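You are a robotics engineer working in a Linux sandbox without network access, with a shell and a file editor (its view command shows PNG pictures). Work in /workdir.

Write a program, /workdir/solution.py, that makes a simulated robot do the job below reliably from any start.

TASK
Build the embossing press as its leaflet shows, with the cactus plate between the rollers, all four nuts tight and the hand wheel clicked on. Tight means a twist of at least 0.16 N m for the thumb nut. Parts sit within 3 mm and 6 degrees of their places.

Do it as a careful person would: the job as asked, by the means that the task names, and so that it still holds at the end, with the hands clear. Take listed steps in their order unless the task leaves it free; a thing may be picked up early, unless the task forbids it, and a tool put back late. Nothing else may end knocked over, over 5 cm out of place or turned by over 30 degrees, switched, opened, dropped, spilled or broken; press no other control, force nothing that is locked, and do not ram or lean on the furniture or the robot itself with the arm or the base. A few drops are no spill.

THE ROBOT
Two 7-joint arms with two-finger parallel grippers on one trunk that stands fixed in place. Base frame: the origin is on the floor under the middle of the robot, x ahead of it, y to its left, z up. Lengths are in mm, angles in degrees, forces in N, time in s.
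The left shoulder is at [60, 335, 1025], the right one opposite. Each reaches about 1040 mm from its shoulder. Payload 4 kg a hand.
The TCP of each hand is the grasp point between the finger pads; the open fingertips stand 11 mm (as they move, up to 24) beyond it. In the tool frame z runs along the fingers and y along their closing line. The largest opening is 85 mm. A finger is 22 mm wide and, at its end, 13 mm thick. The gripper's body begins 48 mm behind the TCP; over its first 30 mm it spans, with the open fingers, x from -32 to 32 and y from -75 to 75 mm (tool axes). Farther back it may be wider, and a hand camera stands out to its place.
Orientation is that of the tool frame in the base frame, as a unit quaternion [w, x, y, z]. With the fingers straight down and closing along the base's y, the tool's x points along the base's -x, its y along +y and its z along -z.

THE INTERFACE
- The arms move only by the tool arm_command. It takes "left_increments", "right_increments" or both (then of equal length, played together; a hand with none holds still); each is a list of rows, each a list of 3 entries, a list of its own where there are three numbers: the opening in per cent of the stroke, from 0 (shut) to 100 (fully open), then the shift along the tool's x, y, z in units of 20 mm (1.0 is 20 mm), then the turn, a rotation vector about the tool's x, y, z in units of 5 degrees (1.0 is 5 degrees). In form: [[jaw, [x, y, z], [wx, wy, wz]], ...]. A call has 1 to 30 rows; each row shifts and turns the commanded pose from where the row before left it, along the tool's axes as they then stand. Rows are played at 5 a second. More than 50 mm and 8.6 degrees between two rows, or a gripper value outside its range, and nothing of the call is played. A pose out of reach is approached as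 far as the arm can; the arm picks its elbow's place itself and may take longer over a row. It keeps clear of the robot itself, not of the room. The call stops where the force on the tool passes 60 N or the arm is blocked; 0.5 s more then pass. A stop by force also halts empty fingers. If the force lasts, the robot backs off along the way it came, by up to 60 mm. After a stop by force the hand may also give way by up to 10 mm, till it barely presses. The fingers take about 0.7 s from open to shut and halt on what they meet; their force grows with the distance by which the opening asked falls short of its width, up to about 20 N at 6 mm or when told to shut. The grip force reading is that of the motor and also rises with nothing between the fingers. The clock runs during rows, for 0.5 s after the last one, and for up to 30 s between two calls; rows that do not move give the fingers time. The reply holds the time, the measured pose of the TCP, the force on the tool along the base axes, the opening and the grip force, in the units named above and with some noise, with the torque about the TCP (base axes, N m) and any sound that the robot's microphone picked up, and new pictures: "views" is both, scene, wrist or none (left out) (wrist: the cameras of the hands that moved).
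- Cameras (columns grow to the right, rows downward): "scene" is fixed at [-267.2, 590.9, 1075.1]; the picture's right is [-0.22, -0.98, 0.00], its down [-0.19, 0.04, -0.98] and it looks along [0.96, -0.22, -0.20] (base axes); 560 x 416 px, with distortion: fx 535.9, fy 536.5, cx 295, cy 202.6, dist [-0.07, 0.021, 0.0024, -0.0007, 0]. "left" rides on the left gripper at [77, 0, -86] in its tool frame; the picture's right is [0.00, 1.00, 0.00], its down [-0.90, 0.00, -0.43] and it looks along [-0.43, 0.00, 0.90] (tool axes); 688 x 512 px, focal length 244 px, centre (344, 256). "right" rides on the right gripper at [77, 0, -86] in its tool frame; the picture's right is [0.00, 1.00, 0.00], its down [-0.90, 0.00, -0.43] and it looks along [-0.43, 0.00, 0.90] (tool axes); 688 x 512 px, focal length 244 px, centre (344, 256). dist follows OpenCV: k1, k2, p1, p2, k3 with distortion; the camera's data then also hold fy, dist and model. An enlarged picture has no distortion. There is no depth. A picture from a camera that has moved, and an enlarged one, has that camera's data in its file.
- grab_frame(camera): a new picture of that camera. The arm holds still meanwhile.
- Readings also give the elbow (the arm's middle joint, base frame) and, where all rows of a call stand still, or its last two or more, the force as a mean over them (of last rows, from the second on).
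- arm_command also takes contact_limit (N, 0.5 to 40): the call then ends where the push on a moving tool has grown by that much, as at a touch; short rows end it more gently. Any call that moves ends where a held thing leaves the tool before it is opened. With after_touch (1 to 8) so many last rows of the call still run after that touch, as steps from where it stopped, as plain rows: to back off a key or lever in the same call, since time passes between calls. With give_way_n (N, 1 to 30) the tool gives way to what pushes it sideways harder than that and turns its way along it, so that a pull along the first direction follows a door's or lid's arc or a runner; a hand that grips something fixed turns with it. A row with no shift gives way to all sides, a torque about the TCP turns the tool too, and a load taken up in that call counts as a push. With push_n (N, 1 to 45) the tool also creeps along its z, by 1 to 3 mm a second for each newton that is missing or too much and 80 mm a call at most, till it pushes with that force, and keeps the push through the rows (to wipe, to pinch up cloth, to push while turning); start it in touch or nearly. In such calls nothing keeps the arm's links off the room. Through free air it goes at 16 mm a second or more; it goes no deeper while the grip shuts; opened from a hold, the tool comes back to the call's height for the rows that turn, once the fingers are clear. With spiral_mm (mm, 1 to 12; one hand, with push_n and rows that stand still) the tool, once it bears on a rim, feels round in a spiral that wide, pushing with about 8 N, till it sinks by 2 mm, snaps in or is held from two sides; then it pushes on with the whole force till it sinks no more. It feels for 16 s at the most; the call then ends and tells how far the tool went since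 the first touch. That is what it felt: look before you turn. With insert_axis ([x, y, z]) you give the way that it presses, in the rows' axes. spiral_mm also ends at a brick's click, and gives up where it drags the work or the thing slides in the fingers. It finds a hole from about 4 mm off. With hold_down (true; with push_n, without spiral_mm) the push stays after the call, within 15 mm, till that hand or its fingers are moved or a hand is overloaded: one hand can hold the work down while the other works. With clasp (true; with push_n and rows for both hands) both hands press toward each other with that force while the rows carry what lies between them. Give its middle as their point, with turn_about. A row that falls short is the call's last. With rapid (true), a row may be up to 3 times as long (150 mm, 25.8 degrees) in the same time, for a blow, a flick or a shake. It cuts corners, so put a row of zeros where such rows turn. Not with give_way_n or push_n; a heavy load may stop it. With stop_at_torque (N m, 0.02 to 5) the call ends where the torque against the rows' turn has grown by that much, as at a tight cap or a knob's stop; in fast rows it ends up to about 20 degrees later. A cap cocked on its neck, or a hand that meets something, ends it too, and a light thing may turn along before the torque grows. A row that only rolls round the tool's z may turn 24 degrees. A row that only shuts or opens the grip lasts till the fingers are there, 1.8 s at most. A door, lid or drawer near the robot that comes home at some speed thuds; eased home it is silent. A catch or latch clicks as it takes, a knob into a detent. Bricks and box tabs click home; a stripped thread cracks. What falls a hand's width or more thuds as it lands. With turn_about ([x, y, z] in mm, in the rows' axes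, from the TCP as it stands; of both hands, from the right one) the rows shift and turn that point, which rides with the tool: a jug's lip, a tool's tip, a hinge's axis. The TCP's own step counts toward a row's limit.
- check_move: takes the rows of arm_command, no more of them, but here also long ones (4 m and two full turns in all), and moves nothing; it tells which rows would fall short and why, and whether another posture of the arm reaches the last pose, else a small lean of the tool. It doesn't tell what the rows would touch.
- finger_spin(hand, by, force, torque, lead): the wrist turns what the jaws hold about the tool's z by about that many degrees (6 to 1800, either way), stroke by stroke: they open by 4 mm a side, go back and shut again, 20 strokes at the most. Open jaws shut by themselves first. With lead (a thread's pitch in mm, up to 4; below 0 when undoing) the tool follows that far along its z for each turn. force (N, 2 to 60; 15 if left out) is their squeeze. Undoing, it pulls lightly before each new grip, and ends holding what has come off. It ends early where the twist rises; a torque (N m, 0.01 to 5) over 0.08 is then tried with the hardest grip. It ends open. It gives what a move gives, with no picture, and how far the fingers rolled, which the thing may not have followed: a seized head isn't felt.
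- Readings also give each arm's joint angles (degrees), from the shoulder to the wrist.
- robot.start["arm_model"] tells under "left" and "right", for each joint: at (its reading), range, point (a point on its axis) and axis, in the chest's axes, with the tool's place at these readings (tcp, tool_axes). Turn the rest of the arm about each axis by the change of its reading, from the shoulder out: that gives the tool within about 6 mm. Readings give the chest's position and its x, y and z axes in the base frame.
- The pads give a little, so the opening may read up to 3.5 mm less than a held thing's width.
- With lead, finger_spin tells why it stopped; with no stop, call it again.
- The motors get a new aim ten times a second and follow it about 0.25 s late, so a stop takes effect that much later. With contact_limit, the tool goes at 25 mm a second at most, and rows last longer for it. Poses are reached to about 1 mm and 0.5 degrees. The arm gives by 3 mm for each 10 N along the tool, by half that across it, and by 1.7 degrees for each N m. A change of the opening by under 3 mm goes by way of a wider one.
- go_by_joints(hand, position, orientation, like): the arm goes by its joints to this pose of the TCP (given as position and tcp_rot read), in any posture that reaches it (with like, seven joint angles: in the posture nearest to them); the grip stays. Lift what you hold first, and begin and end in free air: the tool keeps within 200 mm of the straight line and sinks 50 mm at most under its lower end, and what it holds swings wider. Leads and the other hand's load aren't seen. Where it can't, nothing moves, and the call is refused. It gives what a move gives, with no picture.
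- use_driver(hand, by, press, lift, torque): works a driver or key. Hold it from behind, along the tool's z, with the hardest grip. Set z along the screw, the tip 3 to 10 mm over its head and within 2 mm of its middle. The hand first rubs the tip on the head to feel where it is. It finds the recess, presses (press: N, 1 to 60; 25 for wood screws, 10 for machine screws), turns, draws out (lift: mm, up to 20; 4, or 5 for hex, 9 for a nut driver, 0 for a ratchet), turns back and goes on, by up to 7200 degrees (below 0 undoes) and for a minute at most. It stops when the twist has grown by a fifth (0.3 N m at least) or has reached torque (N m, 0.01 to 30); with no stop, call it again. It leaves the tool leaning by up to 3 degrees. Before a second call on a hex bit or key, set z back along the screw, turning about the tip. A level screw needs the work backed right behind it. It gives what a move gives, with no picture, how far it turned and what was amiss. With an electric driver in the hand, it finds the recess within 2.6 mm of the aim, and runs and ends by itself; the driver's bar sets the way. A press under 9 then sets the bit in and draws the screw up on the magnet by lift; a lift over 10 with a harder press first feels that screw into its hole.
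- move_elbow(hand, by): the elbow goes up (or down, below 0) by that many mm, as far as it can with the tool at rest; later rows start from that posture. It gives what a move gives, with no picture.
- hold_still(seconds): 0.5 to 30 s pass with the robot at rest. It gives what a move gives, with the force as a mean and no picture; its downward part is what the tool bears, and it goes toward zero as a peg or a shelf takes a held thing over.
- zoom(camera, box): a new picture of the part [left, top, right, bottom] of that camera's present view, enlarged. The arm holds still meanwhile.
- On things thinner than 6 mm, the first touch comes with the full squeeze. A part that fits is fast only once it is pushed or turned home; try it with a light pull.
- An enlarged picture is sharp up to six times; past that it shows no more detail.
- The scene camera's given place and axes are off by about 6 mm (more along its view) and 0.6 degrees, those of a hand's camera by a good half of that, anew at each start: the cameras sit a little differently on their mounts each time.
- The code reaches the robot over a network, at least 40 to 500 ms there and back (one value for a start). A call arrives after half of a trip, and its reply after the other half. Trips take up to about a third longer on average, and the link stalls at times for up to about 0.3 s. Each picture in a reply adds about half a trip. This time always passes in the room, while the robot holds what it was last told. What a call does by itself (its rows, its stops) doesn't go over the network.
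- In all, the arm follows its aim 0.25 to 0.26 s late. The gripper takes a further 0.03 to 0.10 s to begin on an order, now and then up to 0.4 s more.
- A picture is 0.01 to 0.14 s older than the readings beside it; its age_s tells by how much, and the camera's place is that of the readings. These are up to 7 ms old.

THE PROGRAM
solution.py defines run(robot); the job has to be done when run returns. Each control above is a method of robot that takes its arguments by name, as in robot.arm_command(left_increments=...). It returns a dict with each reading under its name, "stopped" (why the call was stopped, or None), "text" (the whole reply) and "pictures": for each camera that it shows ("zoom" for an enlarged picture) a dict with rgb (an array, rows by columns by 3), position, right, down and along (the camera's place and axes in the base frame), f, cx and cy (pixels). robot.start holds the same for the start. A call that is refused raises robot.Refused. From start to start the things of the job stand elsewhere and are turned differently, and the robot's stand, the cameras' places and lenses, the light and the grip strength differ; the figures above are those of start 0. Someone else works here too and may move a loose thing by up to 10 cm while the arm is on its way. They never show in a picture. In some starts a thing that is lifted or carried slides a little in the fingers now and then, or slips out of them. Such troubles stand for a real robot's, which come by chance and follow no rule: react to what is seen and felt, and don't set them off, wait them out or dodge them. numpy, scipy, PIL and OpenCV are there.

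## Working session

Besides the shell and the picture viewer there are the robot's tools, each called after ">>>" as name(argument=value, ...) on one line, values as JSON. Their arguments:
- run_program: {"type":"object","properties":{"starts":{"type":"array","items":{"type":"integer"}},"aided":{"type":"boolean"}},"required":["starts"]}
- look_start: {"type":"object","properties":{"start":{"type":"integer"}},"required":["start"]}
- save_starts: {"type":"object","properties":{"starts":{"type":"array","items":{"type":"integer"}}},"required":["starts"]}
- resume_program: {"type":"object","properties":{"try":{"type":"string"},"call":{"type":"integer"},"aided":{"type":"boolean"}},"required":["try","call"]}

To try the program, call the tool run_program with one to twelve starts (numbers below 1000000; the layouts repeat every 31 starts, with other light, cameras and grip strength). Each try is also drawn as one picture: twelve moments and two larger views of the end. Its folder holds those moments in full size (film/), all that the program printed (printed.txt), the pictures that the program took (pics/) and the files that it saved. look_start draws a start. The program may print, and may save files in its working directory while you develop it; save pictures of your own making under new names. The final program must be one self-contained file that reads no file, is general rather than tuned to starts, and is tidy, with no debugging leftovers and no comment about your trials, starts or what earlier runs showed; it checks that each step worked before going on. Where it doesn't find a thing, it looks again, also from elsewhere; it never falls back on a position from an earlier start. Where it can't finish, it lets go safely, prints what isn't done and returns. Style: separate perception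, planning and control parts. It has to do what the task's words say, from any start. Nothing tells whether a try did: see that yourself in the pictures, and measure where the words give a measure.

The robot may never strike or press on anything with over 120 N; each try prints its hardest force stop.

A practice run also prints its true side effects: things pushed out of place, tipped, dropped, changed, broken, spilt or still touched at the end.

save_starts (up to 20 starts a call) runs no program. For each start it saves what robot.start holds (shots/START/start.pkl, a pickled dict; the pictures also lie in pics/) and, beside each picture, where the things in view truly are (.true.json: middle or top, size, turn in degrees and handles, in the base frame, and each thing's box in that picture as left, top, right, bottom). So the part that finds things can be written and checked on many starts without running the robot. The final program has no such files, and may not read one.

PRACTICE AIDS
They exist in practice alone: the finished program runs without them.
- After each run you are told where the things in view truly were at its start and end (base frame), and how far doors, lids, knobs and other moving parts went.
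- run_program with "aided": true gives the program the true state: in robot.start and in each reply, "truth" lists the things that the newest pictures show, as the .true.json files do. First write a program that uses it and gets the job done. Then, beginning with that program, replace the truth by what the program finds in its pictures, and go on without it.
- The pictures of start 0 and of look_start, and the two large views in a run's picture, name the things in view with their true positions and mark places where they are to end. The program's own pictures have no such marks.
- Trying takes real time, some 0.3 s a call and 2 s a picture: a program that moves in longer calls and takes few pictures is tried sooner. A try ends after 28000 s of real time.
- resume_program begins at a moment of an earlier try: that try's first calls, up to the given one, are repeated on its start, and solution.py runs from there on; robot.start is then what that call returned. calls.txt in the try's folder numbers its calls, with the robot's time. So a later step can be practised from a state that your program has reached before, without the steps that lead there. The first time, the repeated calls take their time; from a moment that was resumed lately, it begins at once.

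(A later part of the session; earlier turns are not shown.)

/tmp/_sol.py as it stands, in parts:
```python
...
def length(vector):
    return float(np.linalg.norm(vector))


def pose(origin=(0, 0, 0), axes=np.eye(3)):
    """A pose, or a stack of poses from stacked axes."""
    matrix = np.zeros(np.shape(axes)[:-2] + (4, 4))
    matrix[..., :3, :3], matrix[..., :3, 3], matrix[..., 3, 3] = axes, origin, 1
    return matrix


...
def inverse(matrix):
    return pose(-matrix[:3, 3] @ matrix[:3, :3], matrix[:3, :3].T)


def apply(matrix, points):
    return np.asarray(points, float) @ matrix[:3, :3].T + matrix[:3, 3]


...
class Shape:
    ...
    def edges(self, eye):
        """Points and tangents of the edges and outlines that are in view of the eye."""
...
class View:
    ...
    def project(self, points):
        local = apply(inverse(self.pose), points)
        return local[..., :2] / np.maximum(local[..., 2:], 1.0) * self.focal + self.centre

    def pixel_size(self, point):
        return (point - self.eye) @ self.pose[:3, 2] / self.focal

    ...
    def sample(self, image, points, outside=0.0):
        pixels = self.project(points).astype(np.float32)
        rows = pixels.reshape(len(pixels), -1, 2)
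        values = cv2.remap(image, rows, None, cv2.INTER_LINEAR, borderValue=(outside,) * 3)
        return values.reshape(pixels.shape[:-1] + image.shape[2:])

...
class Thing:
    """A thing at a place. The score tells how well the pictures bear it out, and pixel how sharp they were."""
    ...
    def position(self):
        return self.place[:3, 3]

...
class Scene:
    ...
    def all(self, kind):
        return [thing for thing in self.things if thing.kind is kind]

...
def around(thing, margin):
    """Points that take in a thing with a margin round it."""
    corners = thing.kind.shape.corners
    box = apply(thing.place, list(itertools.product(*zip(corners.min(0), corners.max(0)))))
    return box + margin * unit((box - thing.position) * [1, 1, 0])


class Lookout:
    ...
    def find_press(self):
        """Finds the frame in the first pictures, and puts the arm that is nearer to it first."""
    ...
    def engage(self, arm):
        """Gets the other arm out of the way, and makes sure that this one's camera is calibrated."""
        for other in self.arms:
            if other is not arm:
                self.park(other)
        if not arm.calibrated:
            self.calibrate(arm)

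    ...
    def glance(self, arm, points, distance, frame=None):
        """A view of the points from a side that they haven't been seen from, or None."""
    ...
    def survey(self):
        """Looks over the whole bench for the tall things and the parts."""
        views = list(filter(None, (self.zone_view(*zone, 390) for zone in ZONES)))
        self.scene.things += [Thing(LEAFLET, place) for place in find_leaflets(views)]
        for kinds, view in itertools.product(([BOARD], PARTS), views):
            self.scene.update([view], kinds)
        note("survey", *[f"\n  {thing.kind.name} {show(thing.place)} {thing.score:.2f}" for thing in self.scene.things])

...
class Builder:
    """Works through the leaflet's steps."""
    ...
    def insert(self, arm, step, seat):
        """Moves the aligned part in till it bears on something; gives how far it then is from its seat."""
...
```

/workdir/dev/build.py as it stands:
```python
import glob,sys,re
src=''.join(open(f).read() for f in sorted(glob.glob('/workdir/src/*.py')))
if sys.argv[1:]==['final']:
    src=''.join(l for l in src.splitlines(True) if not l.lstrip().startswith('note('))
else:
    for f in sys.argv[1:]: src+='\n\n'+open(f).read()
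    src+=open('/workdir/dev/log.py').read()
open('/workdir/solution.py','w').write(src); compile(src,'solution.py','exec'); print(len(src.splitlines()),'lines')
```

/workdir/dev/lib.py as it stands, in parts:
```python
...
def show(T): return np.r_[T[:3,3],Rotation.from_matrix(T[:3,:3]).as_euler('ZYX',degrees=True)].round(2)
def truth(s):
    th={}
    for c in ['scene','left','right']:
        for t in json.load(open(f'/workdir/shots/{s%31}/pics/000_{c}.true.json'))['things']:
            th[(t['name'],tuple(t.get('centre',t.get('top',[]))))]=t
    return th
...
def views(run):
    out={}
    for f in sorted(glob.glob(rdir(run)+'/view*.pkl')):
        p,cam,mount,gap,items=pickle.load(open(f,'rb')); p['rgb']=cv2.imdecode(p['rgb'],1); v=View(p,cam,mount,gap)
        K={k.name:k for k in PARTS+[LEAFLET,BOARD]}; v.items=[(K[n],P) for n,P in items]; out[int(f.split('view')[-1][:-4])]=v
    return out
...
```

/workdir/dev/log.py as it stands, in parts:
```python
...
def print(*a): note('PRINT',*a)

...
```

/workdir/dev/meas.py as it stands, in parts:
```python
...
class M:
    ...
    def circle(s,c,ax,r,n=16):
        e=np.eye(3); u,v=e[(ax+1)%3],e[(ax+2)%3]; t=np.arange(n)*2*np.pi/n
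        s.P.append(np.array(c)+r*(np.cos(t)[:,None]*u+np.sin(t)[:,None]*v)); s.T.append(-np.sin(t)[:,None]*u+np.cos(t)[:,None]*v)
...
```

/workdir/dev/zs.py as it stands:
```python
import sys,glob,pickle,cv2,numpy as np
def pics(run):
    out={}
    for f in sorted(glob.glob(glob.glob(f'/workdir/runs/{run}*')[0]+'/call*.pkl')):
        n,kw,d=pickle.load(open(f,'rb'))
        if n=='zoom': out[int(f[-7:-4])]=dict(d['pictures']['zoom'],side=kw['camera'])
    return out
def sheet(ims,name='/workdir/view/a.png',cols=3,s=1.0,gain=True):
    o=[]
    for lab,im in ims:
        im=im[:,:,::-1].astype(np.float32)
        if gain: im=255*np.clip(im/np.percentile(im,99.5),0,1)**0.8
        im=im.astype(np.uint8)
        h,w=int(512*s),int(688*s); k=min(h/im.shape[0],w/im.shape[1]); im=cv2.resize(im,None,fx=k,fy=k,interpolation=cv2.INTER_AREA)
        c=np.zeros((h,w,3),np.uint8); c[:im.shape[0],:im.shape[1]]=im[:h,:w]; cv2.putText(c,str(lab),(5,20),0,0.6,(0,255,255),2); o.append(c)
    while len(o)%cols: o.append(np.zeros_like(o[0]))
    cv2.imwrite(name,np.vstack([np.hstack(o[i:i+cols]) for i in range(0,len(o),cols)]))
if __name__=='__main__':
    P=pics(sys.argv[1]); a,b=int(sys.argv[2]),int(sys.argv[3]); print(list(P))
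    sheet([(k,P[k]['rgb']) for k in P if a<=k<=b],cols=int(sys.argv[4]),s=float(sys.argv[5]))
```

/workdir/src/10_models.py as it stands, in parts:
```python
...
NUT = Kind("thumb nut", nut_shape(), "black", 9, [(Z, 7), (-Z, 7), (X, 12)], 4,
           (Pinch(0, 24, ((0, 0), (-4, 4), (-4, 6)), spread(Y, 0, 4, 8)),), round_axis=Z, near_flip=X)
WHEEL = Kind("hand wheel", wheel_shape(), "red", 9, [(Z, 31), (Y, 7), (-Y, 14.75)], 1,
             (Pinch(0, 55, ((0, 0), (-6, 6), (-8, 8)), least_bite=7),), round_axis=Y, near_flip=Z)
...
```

View /workdir/runs/018_start18/film.png

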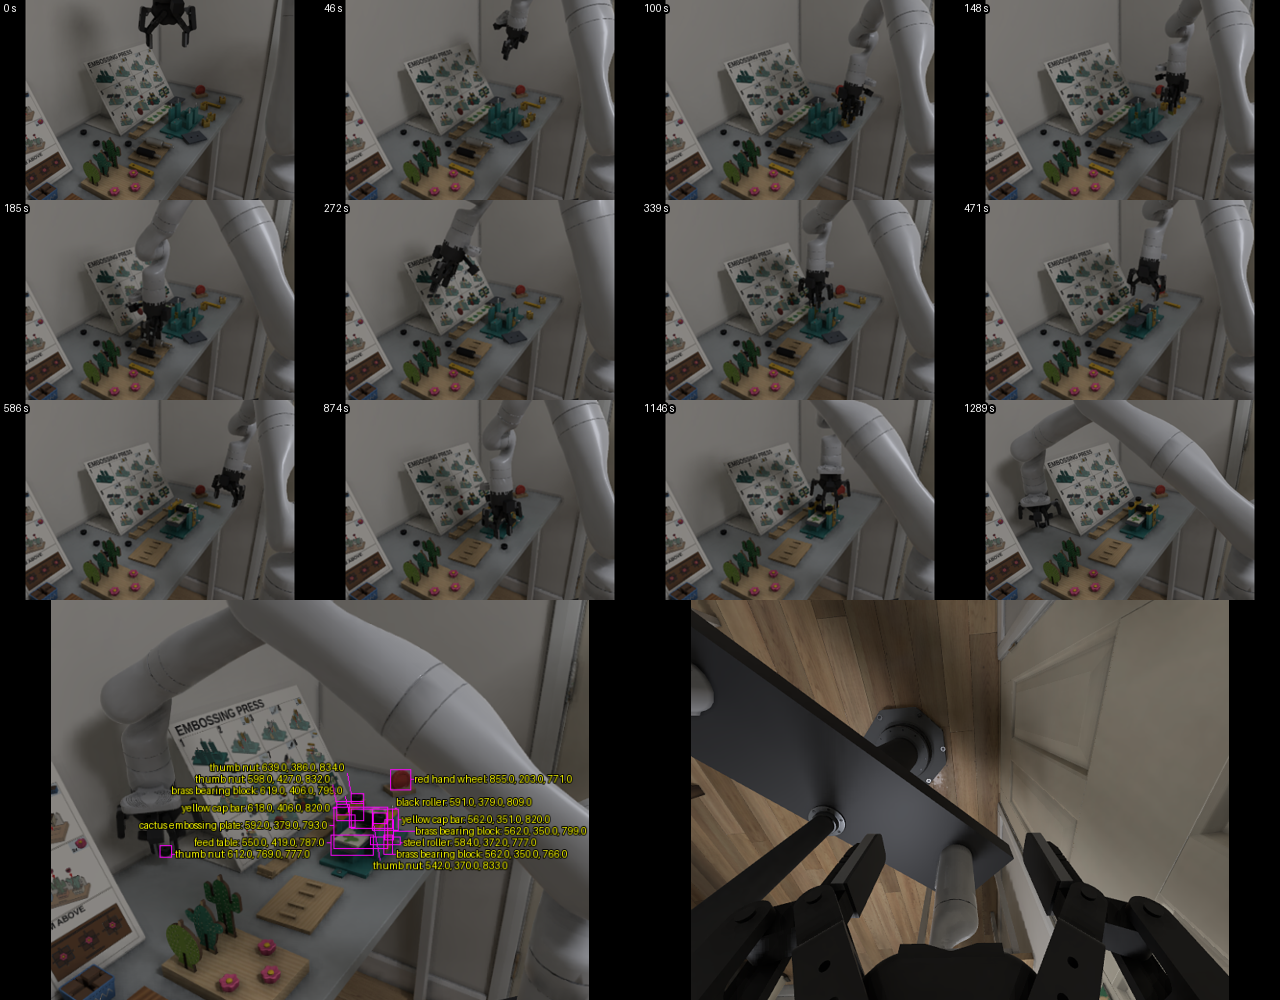

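```bash
cd /workdir; export OMP_NUM_THREADS=1 OPENBLAS_NUM_THREADS=1; grep -a "^#32[0-9] \|^#36[4-7] " runs/018_start18/log.txt | cut -c1-260; python3 - <<'E'
import sys; sys.path.insert(0,'dev')
from lib import *
V=views('018_start18'); print(list(V))
def crop(v,p,r):
    c=v.project(np.array([p],float))[0]; h=r/v.pixel_size(np.array(p,float)); s=225/h
    M=np.array([[s,0,225-s*c[0]],[0,s,225-s*c[1]]]); im=(255*np.clip(v.rgb/np.percentile(v.rgb,90),0,1)**.55).astype(np.uint8)
    return cv2.warpAffine(im,M,(450,450),flags=cv2.INTER_CUBIC)
ims=[(i,crop(V[i],p,r)) for i,p,r in ((307,(-234,97,7),22),(309,(-234,97,7),22),(311,(-234,97,7),22),(316,(-234,97,37),22),(319,(-29,40,105),30),(329,(-29,40,92),25),(370,(29,40,92),25),(394,(-29,-40,92),25))]
sheet(ims,cols=4,s=1,gain=False)
E
```

```text
#320 arm_command {'left_increments': 1, 'contact_limit': 6} t=646.9 r3.1 c14 [600.0, 426.9, 875.8] F[0.2, -1.0, -0.8] T[0.0, 0.0, -0.03] gap 22.2 j7 -4.7 j6 60.7 
#321 arm_command {'left_increments': 11, 'contact_limit': 6} t=649.1 r3.7 c14 [601.3, 427.9, 864.7] F[-0.1, 1.4, 0.7] T[-0.02, 0.02, 0.0] gap 22.2 j7 -4.7 j6 59.5 stopped in row 7 (left hand): the force on the tool changed by as much as was asked; the commande
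#322 arm_command {'left_increments': 3, 'push_n': 10, 'insert_axis': [0.015559333377184329, 0.007924609789774738, 0.9998475422305828], 'spiral_mm': 4} t=656.2 r11.5 c14 [598.3, 427.6, 858.9] F[-0.5, -1.1, -0.2] T[-0.03, -0.01, -0.03] gap 22.2 j7 -3.9 j6 58.5 t
#323 finger_spin {'hand': 'left', 'by': 1800, 'force': 15, 'torque': 0.25, 'lead': 1.0} t=717.4 r71.0 c14 [598.4, 426.8, 858.1] F[0.3, -1.0, -0.4] T[-0.01, 0.0, -0.01] gap 34.6 j7 169.2 j6 67.2 fingers rolled: 920.0 | strokes: 6
#324 finger_spin {'hand': 'left', 'by': 1800, 'force': 15, 'torque': 0.25, 'lead': 1.0} t=786.7 r71.9 c14 [598.5, 426.2, 856.8] F[0.3, 0.1, -0.5] T[0.0, -0.02, 0.01] gap 34.6 j7 169.2 j6 66.6 fingers rolled: 900.0 | strokes: 6
#325 finger_spin {'hand': 'left', 'by': 1800, 'force': 15, 'torque': 0.25, 'lead': 1.0} t=826.0 r42.1 c14 [597.3, 425.2, 855.3] F[-0.4, -0.3, 0.2] T[-0.02, -0.01, 0.0] gap 34.6 j7 129.1 j6 63.0 fingers rolled: 336.0 | strokes: 4 | stopped: the twist at the wri
#326 arm_command {'left_increments': 2} t=827.4 r1.1 c14 [597.4, 425.3, 855.5] F[1.1, -0.5, 0.4] T[-0.02, -0.01, -0.04] gap 39.3 j7 129.1 j6 63.0 
#327 arm_command {'left_increments': 6} t=829.4 r1.5 c14 [599.0, 425.0, 899.7] F[0.3, 1.0, 1.0] T[0.01, 0.0, 0.02] gap 39.8 j7 130.6 j6 68.6 
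#328 arm_command {'left_increments': 2} t=831.0 r1.8 c15 [598.9, 425.0, 899.3] F[-0.4, -0.5, -0.7] T[-0.01, 0.0, 0.0] gap 85.1 j7 130.6 j6 68.7 
#329 zoom {} t=None r0.9 c15  
#364 arm_command {'left_increments': 3, 'push_n': 10, 'insert_axis': [0.010363893891604534, -0.001296455878155345, 0.9999454529650905], 'spiral_mm': 4} t=907.7 r6.0 c29 [638.5, 386.3, 858.0] F[-0.4, 0.2, -0.7] T[0.0, 0.01, 0.01] gap 22.3 j7 4.8 j6 60.6 the lef
#365 finger_spin {'hand': 'left', 'by': 1800, 'force': 15, 'torque': 0.25, 'lead': 1.0} t=968.8 r59.8 c29 [638.7, 387.3, 856.6] F[0.6, -0.2, 1.0] T[0.0, 0.04, 0.01] gap 34.6 j7 162.9 j6 66.6 fingers rolled: 900.0 | strokes: 6
#366 finger_spin {'hand': 'left', 'by': 1800, 'force': 15, 'torque': 0.25, 'lead': 1.0} t=1038.5 r87.4 c29 [639.8, 386.1, 855.4] F[-0.5, 0.4, 0.2] T[0.01, 0.0, -0.01] gap 34.6 j7 163.7 j6 66.7 fingers rolled: 900.0 | strokes: 6
#367 arm_command {'left_increments': 2} t=1039.9 r2.2 c29 [639.8, 386.1, 855.4] F[-1.0, 0.2, -0.1] T[-0.01, -0.04, -0.02] gap 40.7 j7 163.7 j6 66.7 
[265, 267, 269, 274, 277, 280, 284, 286, 288, 290, 295, 298, 301, 305, 307, 309, 311, 316, 319, 329, 331, 333, 336, 341, 343, 349, 351, 353, 358, 361, 370, 373, 375, 377, 382, 385, 394, 397, 399, 401, 403, 405, 410]
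```

View /workdir/view/a.png

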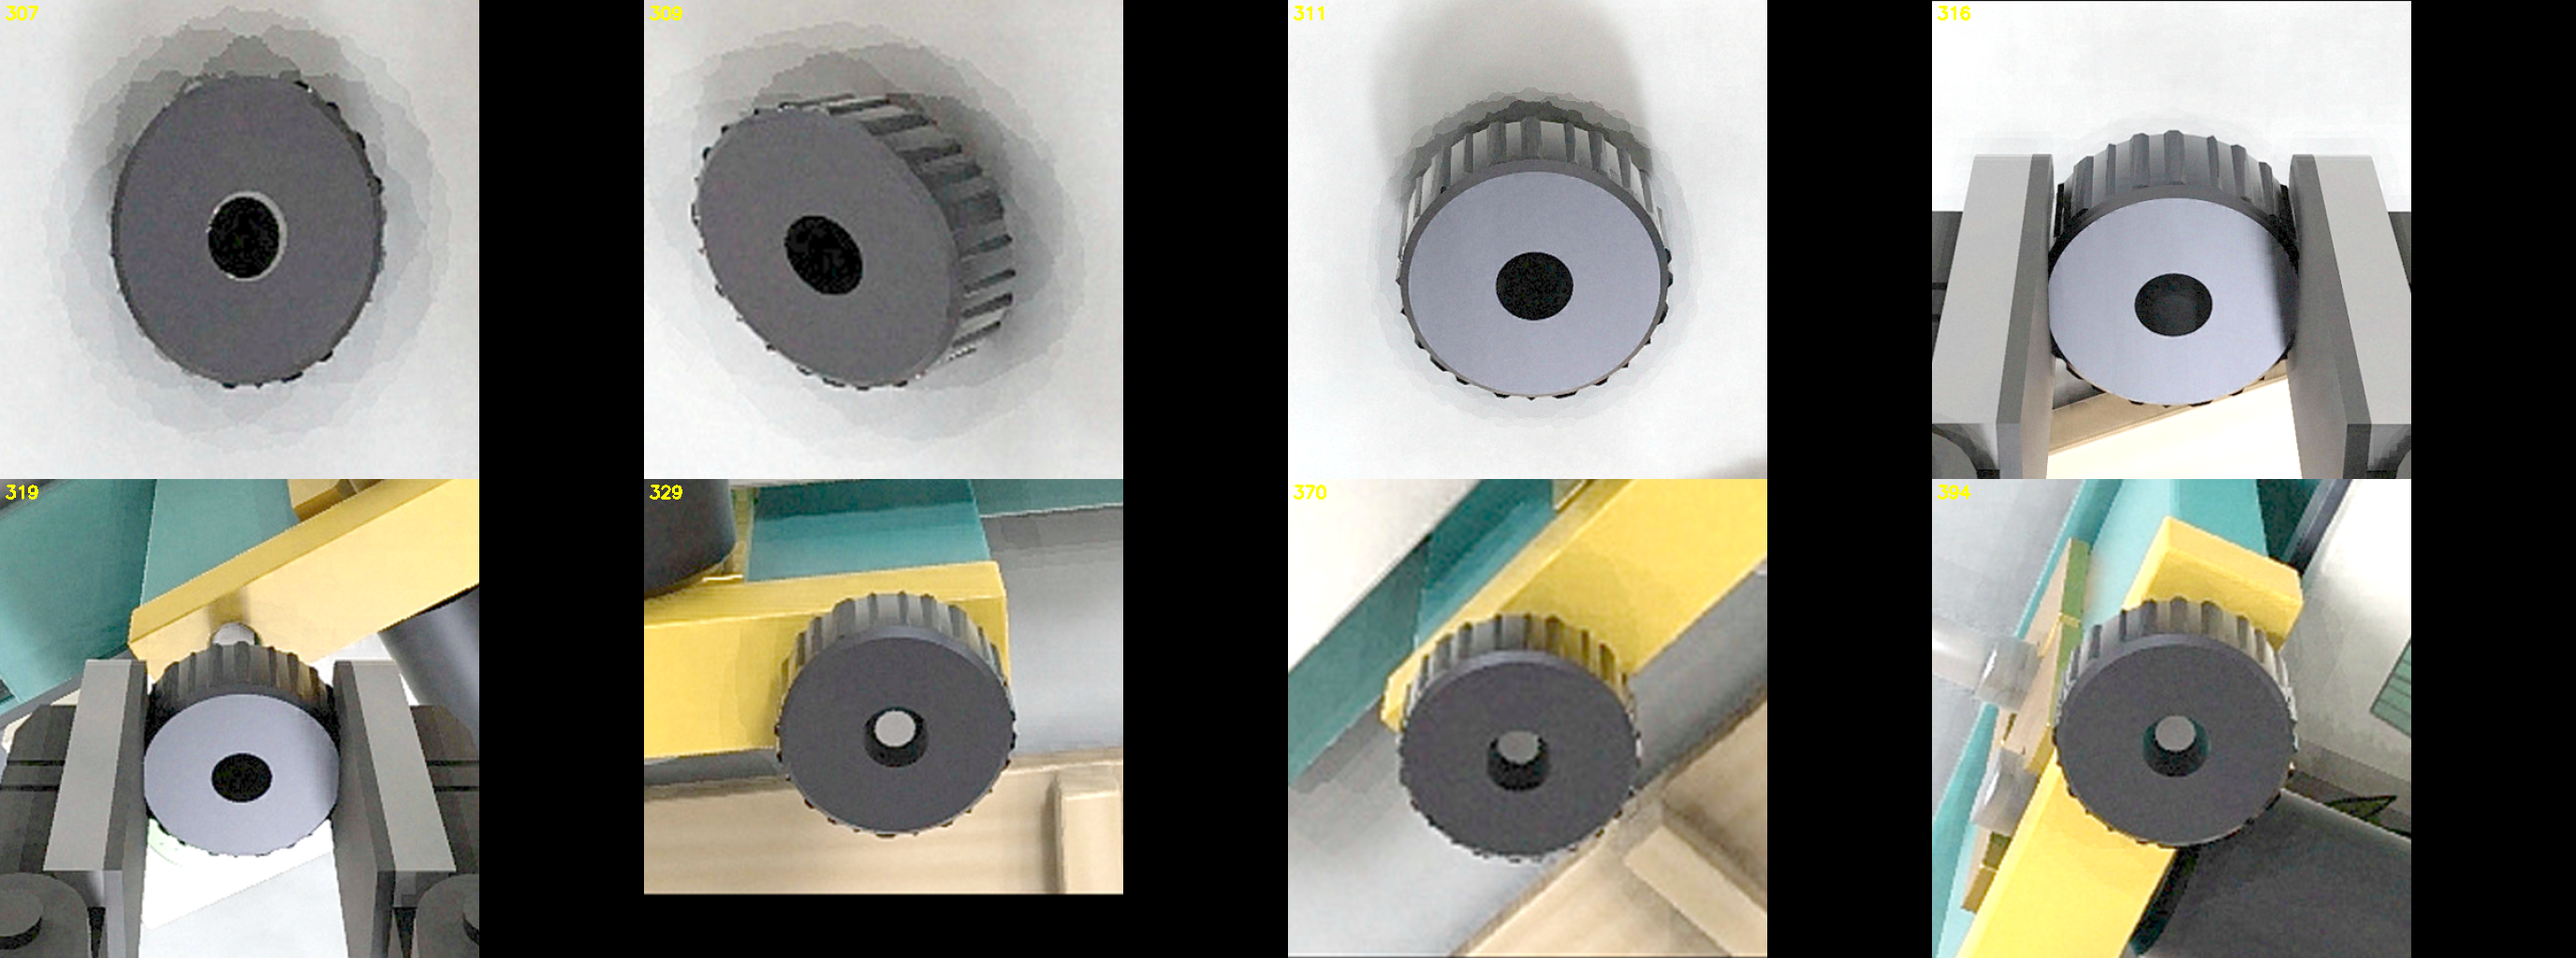

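```bash
cd /workdir; export OMP_NUM_THREADS=1 OPENBLAS_NUM_THREADS=1; python3 - <<'E'
import sys; sys.path.insert(0,'dev')
from lib import *
F=pickle.load(open('dev/frames.pkl','rb')); print(F[3])
for s in range(31):
    for k,t in truth(s).items():
        if 'nut' in t['name'] and (t['tilt']>3 or t['centre'][2]>748): print(s,t['centre'],t['tilt'],t['yaw'],apply(inverse(F[s]),t['centre']).round())
        if 'wheel' in t['name']: print('   wheel',s,t['tilt'],apply(inverse(F[s]),t['centre']).round(), round(t['yaw']-show(F[s])[3]))
E
ls runs | grep "start[34]$"
```

```text
[[  0.71   0.71  -0.   589.45]
 [ -0.71   0.71  -0.   305.  ]
 [ -0.     0.     1.   740.03]
 [  0.     0.     0.     1.  ]]
   wheel 0 90 [254. 116.  31.] 0
   wheel 1 90 [282. 129.  32.] -11
   wheel 2 90 [329.  30.  31.] -27
3 [503.0, 669.0, 751.0] 90 63.0 [-319.  195.   10.]
   wheel 3 90 [263. 114.  31.] -6
4 [414.0, 768.0, 750.0] 47 51.0 [-307.  202.   10.]
   wheel 4 90 [311.  72.  31.] 4
   wheel 5 90 [266.  93.  31.] -8
   wheel 6 90 [259. 114.  31.] 2
   wheel 7 90 [243.  83.  31.] -7
   wheel 8 90 [284. 158.  31.] 17
   wheel 8 0 [284. 154.   7.] 17
   wheel 9 90 [277. 126.  31.] 12
   wheel 10 90 [261.  95.  31.] 1
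   wheel 11 90 [298.  22.  31.] -7
   wheel 12 90 [176.  -1.  31.] 20
   wheel 13 90 [274. 126.  31.] 7
   wheel 14 90 [281. 151.  31.] 6
   wheel 15 90 [303. 129.  31.] 10
   wheel 16 90 [252.  16.  31.] 6
   wheel 17 90 [293. 128.  31.] 13
   wheel 18 90 [320.  61.  31.] -35
   wheel 19 90 [279. 119.  32.] 21
   wheel 20 90 [305. -24.  31.] -2
   wheel 21 90 [267.  70.  32.] -8
   wheel 22 90 [269. 139.  31.] -10
   wheel 23 90 [177. 124.  31.] 17
   wheel 24 90 [266. 151.  30.] -3
   wheel 25 90 [262. 202.  31.] -21
   wheel 26 90 [246. 115.  31.] 6
   wheel 27 90 [277.  93.  31.] -21
   wheel 28 90 [253. 106.  31.] -6
   wheel 29 90 [303.   9.  32.] -19
   wheel 30 90 [232.  29.  31.] 16
011_start4
012_start3
012_start4
```

```bash
cd /workdir; export OMP_NUM_THREADS=1 OPENBLAS_NUM_THREADS=1; cat >> dev/lib.py <<'E'
def crop(v,p,r,n=360,items=(),gam=.6):
    p=np.array(p,float); c=v.project(p[None])[0]; s=n/2/(r/v.pixel_size(p))
    M=np.array([[s,0,n/2-s*c[0]],[0,s,n/2-s*c[1]]]); im=(255*np.clip(v.rgb/np.percentile(v.rgb,92),0,1)**gam).astype(np.uint8)
    im=cv2.warpAffine(im,M,(n,n),flags=cv2.INTER_CUBIC)
    for shape,place in items:
        P,_=shape.edges(apply(inverse(place),v.eye))
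        for u in v.project(apply(place,P))@M[:,:2].T+M[:,2]:
            if abs(u).max()<3000: cv2.circle(im,tuple(np.round(u*16).astype(int).tolist()),20,(255,0,255),-1,cv2.LINE_AA,4)
    return im
def grid(ims,cols=4):
    n=max(im.shape[0] for _,im in ims); m=max(im.shape[1] for _,im in ims); out=np.zeros((-(-len(ims)//cols)*n,min(cols,len(ims))*m,3),np.uint8)
    for k,(t,im) in enumerate(ims):
        im=im.copy(); cv2.putText(im,str(t),(3,14),0,.5,(255,255,0),1); out[k//cols*n:,k%cols*m:][:im.shape[0],:im.shape[1]]=im
    cv2.imwrite('/workdir/view/a.png',out[...,::-1])
def sees(v,p,m=20):
    p=np.array(p,float); c=v.project(p[None])[0]; return v.pixel_size(p)>0 and (c>m).all() and (c<v.size-m).all() and v.sample(v.clear,p[None])[0]>.9
E
python3 - <<'E'
import sys; sys.path.insert(0,'dev')
from lib import *
ims=[]
for r,p in (('012_start3',(-319,195,10)),('012_start4',(-307,202,10)),('011_start4',(-307,202,10))):
    try: V=views(r)
    except Exception as e: print(e); continue
    ims+=[(f'{r} {i}',crop(v,p,25)) for i,v in V.items() if sees(v,p)][:3]
grid(ims)
E
```

```text
Traceback (most recent call last):
  File "<stdin>", line 8, in <module>
  File "/workdir/dev/lib.py", line 67, in grid
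    n=max(im.shape[0] for _,im in ims); m=max(im.shape[1] for _,im in ims); out=np.zeros((-(-len(ims)//cols)*n,min(cols,len(ims))*m,3),np.uint8)
ValueError: max() iterable argument is empty
```

View /workdir/view/a.png

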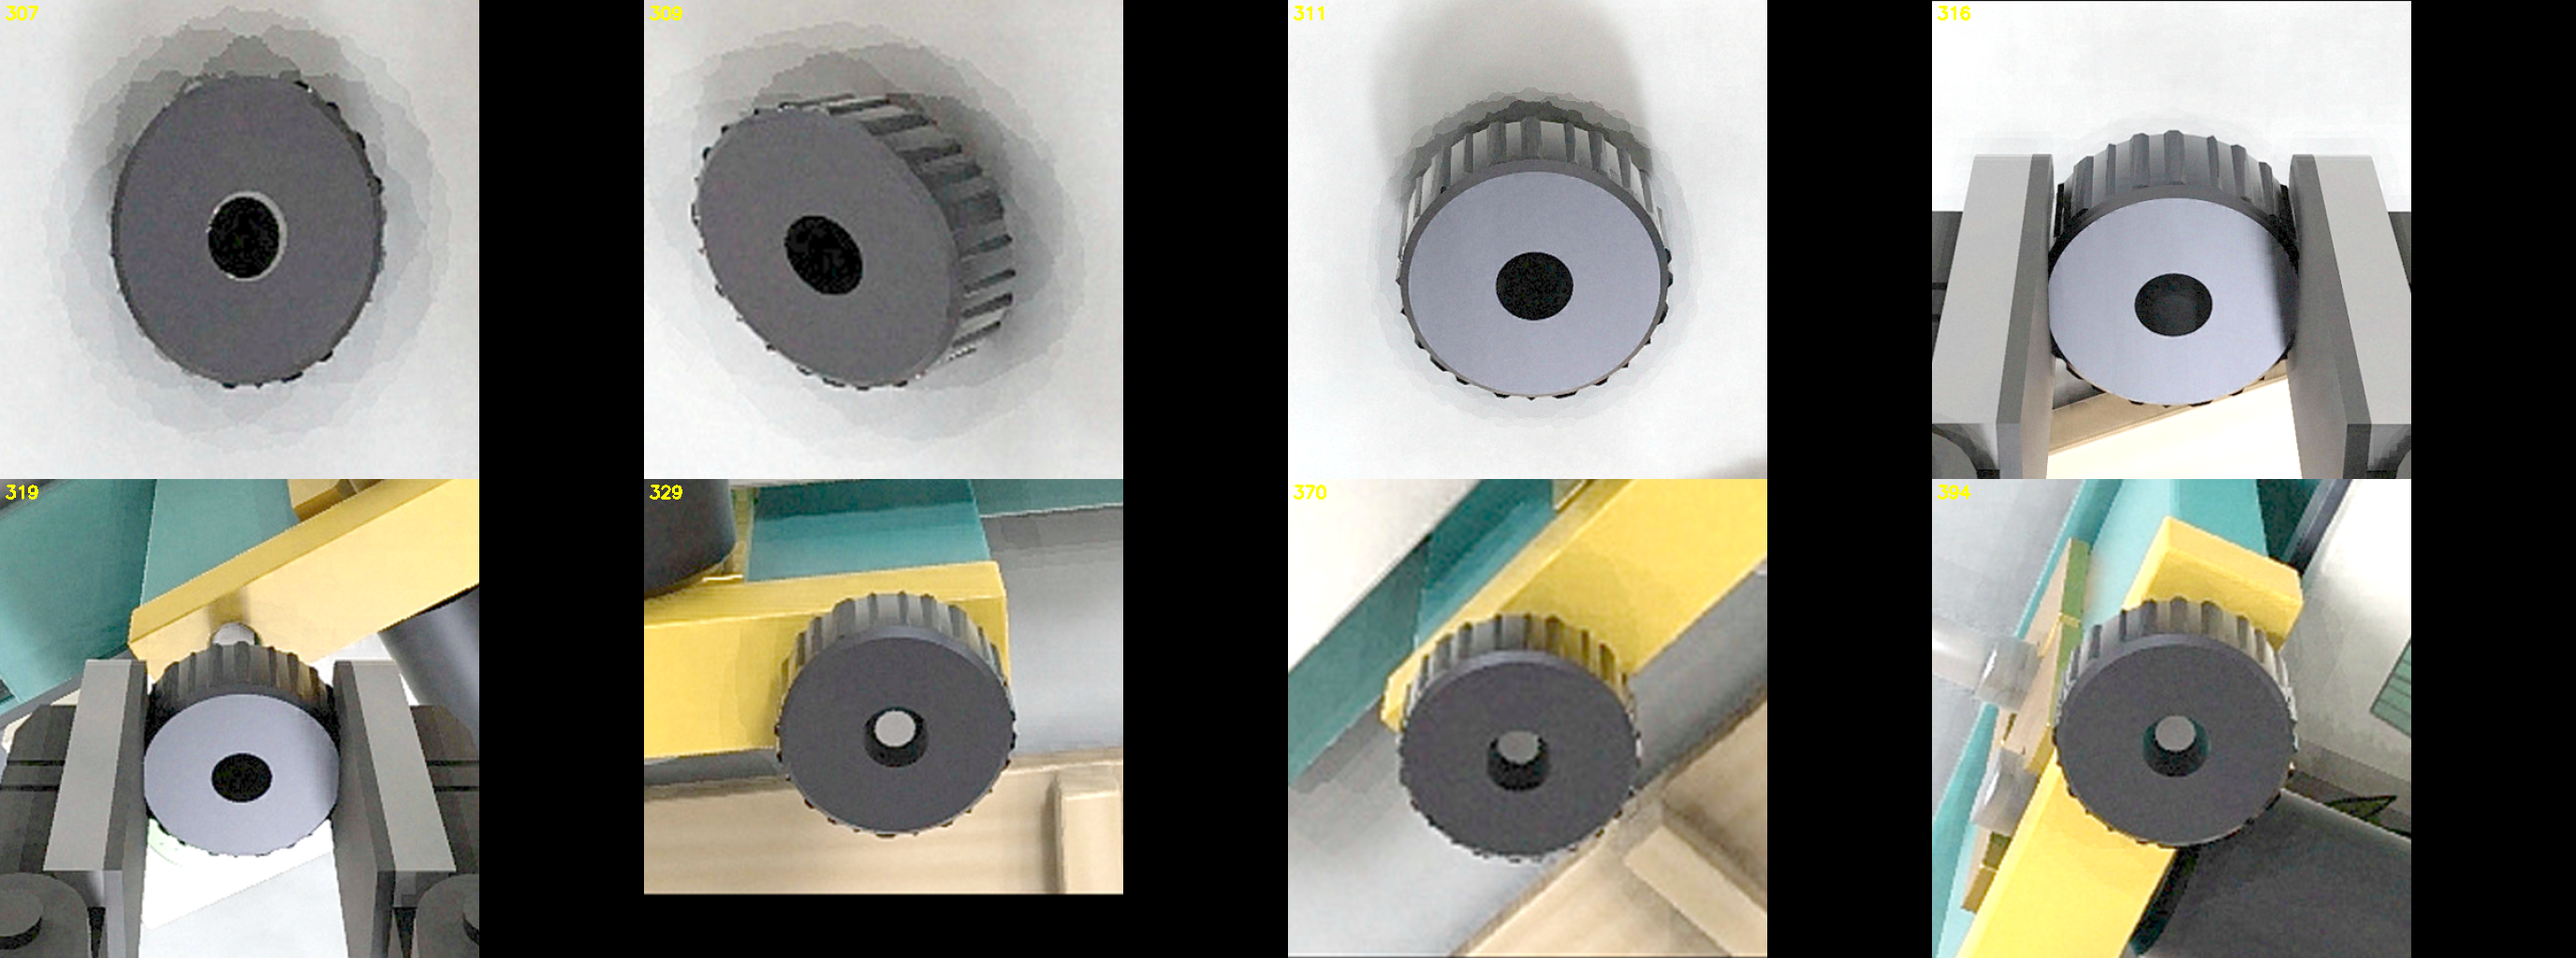

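```bash
cd /workdir; cat > /tmp/x.py <<'E'
def run(robot):
    b=Builder(robot); L=b.lookout; L.find_press(); L.survey()
    arm=b.arms[0]; L.engage(arm)
    nut=min(b.scene.things,key=lambda t:length(t.position-(-313,198,10))); p=nut.position.copy()
    for k in range(5): L.glance(arm,around(Thing(NUT,pose(p)),8),135,around(Thing(NUT,pose(p)),15))
    w=b.scene.all(WHEEL)[0]
    for k in range(5): L.glance(arm,around(w,8),170,around(w,30))
E
python3 dev/build.py /tmp/x.py
```

```text
2197 lines
```

>>> run_program(starts=[3,4])

```text
start 3: the program ran to its end; ended at 125 s after 47 calls; force stops 0; side effects: none; picture: runs/019_start3/film.png
truly, at the start (base frame, mm): brass bearing block middle [736.0, 84.0, 756.0], turned -117.0 degrees; brass bearing block middle [905.0, 150.0, 756.0], turned -22.0 degrees; brass bearing block middle [622.0, 156.0, 756.0], turned -100.0 degrees; brass bearing block middle [666.0, 85.0, 756.0], turned -34.0 degrees; steel roller middle [431.0, 433.0, 761.0], turned -36.0 degrees; black roller middle [383.0, 480.0, 761.0], turned -36.0 degrees; cactus embossing plate middle [672.0, 389.0, 759.0], turned -45.0 degrees; feed table middle [564.0, 667.0, 751.0], turned 38.0 degrees; yellow cap bar middle [716.0, 204.0, 745.0], turned 97.0 degrees; feed table middle [692.0, 240.0, 753.0], turned -114.0 degrees; yellow cap bar middle [473.0, 729.0, 745.0], turned -140.0 degrees; thumb nut middle [449.0, 583.0, 747.0], turned 33.0 degrees; thumb nut middle [489.0, 539.0, 747.0], turned -128.0 degrees; thumb nut middle [503.0, 669.0, 751.0], turned 63.0 degrees; thumb nut middle [550.0, 620.0, 747.0], turned 55.0 degrees; red hand wheel middle [856.0, 199.0, 771.0], turned -51.0 degrees
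truly, at the end (base frame, mm): brass bearing block middle [736.0, 84.0, 756.0], turned -117.0 degrees; brass bearing block middle [905.0, 150.0, 756.0], turned -22.0 degrees; brass bearing block middle [622.0, 156.0, 756.0], turned -100.0 degrees; brass bearing block middle [666.0, 85.0, 756.0], turned -34.0 degrees; steel roller middle [431.0, 433.0, 761.0], turned -36.0 degrees; black roller middle [383.0, 480.0, 761.0], turned -36.0 degrees; cactus embossing plate middle [672.0, 389.0, 759.0], turned -45.0 degrees; feed table middle [564.0, 667.0, 751.0], turned 38.0 degrees; yellow cap bar middle [716.0, 204.0, 745.0], turned 97.0 degrees; feed table middle [692.0, 240.0, 753.0], turned -114.0 degrees; yellow cap bar middle [473.0, 729.0, 745.0], turned -140.0 degrees; thumb nut middle [449.0, 583.0, 747.0], turned 33.0 degrees; thumb nut middle [489.0, 539.0, 747.0], turned -128.0 degrees; thumb nut middle [503.0, 669.0, 751.0], turned 63.0 degrees; thumb nut middle [550.0, 620.0, 747.0], turned 55.0 degrees; red hand wheel middle [856.0, 199.0, 771.0], turned -51.0 degrees

start 4: the program ran to its end; ended at 136 s after 47 calls; force stops 0; side effects: none; picture: runs/019_start4/film.png
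truly, at the start (base frame, mm): brass bearing block middle [692.0, 274.0, 756.0], turned -64.0 degrees; brass bearing block middle [562.0, 258.0, 756.0], turned 105.0 degrees; brass bearing block middle [659.0, 175.0, 756.0], turned 24.0 degrees; brass bearing block middle [712.0, 142.0, 756.0], turned -141.0 degrees; steel roller middle [368.0, 541.0, 761.0], turned -36.0 degrees; black roller middle [320.0, 587.0, 761.0], turned -36.0 degrees; cactus embossing plate middle [571.0, 486.0, 759.0], turned 131.0 degrees; feed table middle [450.0, 758.0, 750.0], turned -109.0 degrees; yellow cap bar middle [877.0, 343.0, 745.0], turned 58.0 degrees; feed table middle [596.0, 338.0, 748.0], turned -138.0 degrees; yellow cap bar middle [302.0, 672.0, 745.0], turned 31.0 degrees; thumb nut middle [325.0, 759.0, 747.0], turned 52.0 degrees; thumb nut middle [377.0, 671.0, 747.0], turned 28.0 degrees; thumb nut middle [414.0, 768.0, 750.0], turned 51.0 degrees; thumb nut middle [427.0, 712.0, 747.0], turned 44.0 degrees; red hand wheel middle [749.0, 232.0, 771.0], turned -42.0 degrees
truly, at the end (base frame, mm): brass bearing block middle [692.0, 274.0, 756.0], turned -64.0 degrees; brass bearing block middle [562.0, 258.0, 756.0], turned 105.0 degrees; brass bearing block middle [659.0, 175.0, 756.0], turned 24.0 degrees; brass bearing block middle [712.0, 142.0, 756.0], turned -141.0 degrees; steel roller middle [368.0, 541.0, 761.0], turned -36.0 degrees; black roller middle [320.0, 587.0, 761.0], turned -36.0 degrees; cactus embossing plate middle [571.0, 486.0, 759.0], turned 131.0 degrees; feed table middle [450.0, 758.0, 750.0], turned -109.0 degrees; yellow cap bar middle [877.0, 343.0, 745.0], turned 58.0 degrees; feed table middle [596.0, 338.0, 748.0],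 turned -138.0 degrees; yellow cap bar middle [302.0, 672.0, 745.0], turned 31.0 degrees; thumb nut middle [325.0, 759.0, 747.0], turned 52.0 degrees; thumb nut middle [377.0, 671.0, 747.0], turned 28.0 degrees; thumb nut middle [414.0, 768.0, 750.0], turned 51.0 degrees; thumb nut middle [427.0, 712.0, 747.0], turned 44.0 degrees; red hand wheel middle [749.0, 232.0, 771.0], turned -42.0 degrees
```

```bash
cd /workdir; export OMP_NUM_THREADS=1 OPENBLAS_NUM_THREADS=1; grep -a "nut\|wheel\|table" runs/019_start[34]/log.txt | grep -v "seed\|new\|review"; python3 - <<'E'
import sys; sys.path.insert(0,'dev')
from lib import *
ims=[]
for r,p in (('019_start3',(-319,195,10)),('019_start4',(-307,202,10))):
    V=views(r); ims+=[(f'{r} {i}',crop(v,p,26,300)) for i,v in V.items() if i>24 and sees(v,p)][:5]
for r,p in (('019_start3',(263,114,31)),('019_start4',(311,72,31))):
    V=views(r); ims+=[(f'{r} {i}',crop(v,p,52,300,gam=.9)) for i,v in V.items() if i>24 and sees(v,p)][-5:]
grid(ims,5)
E
```

```text
runs/019_start3/log.txt:  hand wheel [263.6 110.0 31.0 -7.4 -0.0 -0.1] 0.65 
runs/019_start3/log.txt:  feed table [120.7 25.4 13.5 -69.1 -0.6 -1.2] 0.89 
runs/019_start3/log.txt:  feed table [-273.7 234.4 16.1 -96.4 -0.7 6.8] 0.73 
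runs/019_start3/log.txt:  thumb nut [-235.3 90.9 7.0 -23.7 -0.0 0.1] 0.84 
runs/019_start3/log.txt:  thumb nut [-295.2 92.8 7.0 -179.7 -0.0 0.0] 0.78 
runs/019_start3/log.txt:  thumb nut [-319.0 192.5 12.0 16.9 -89.9 -0.6] 0.84 
runs/019_start3/log.txt:  thumb nut [-249.6 191.5 7.0 -179.0 0.1 -0.0] 0.74 
runs/019_start4/log.txt:  hand wheel [309.7 56.8 31.0 2.9 -0.0 0.1] 0.70 
runs/019_start4/log.txt:  feed table [127.3 29.4 6.3 -93.0 0.1 -11.6] 0.93 
runs/019_start4/log.txt:  feed table [-268.8 214.1 12.9 -64.3 -8.7 1.7] 0.85 
runs/019_start4/log.txt:  thumb nut [-356.1 127.3 7.0 -180.0 -0.0 -0.0] 0.80 
runs/019_start4/log.txt:  thumb nut [-256.7 102.1 7.0 178.8 0.0 -0.2] 0.76 
runs/019_start4/log.txt:  thumb nut [-302.8 195.2 7.0 180.0 -0.0 0.0] 0.71 
runs/019_start4/log.txt:  thumb nut [-251.9 164.9 7.0 178.8 0.1 0.0] 0.76 
```

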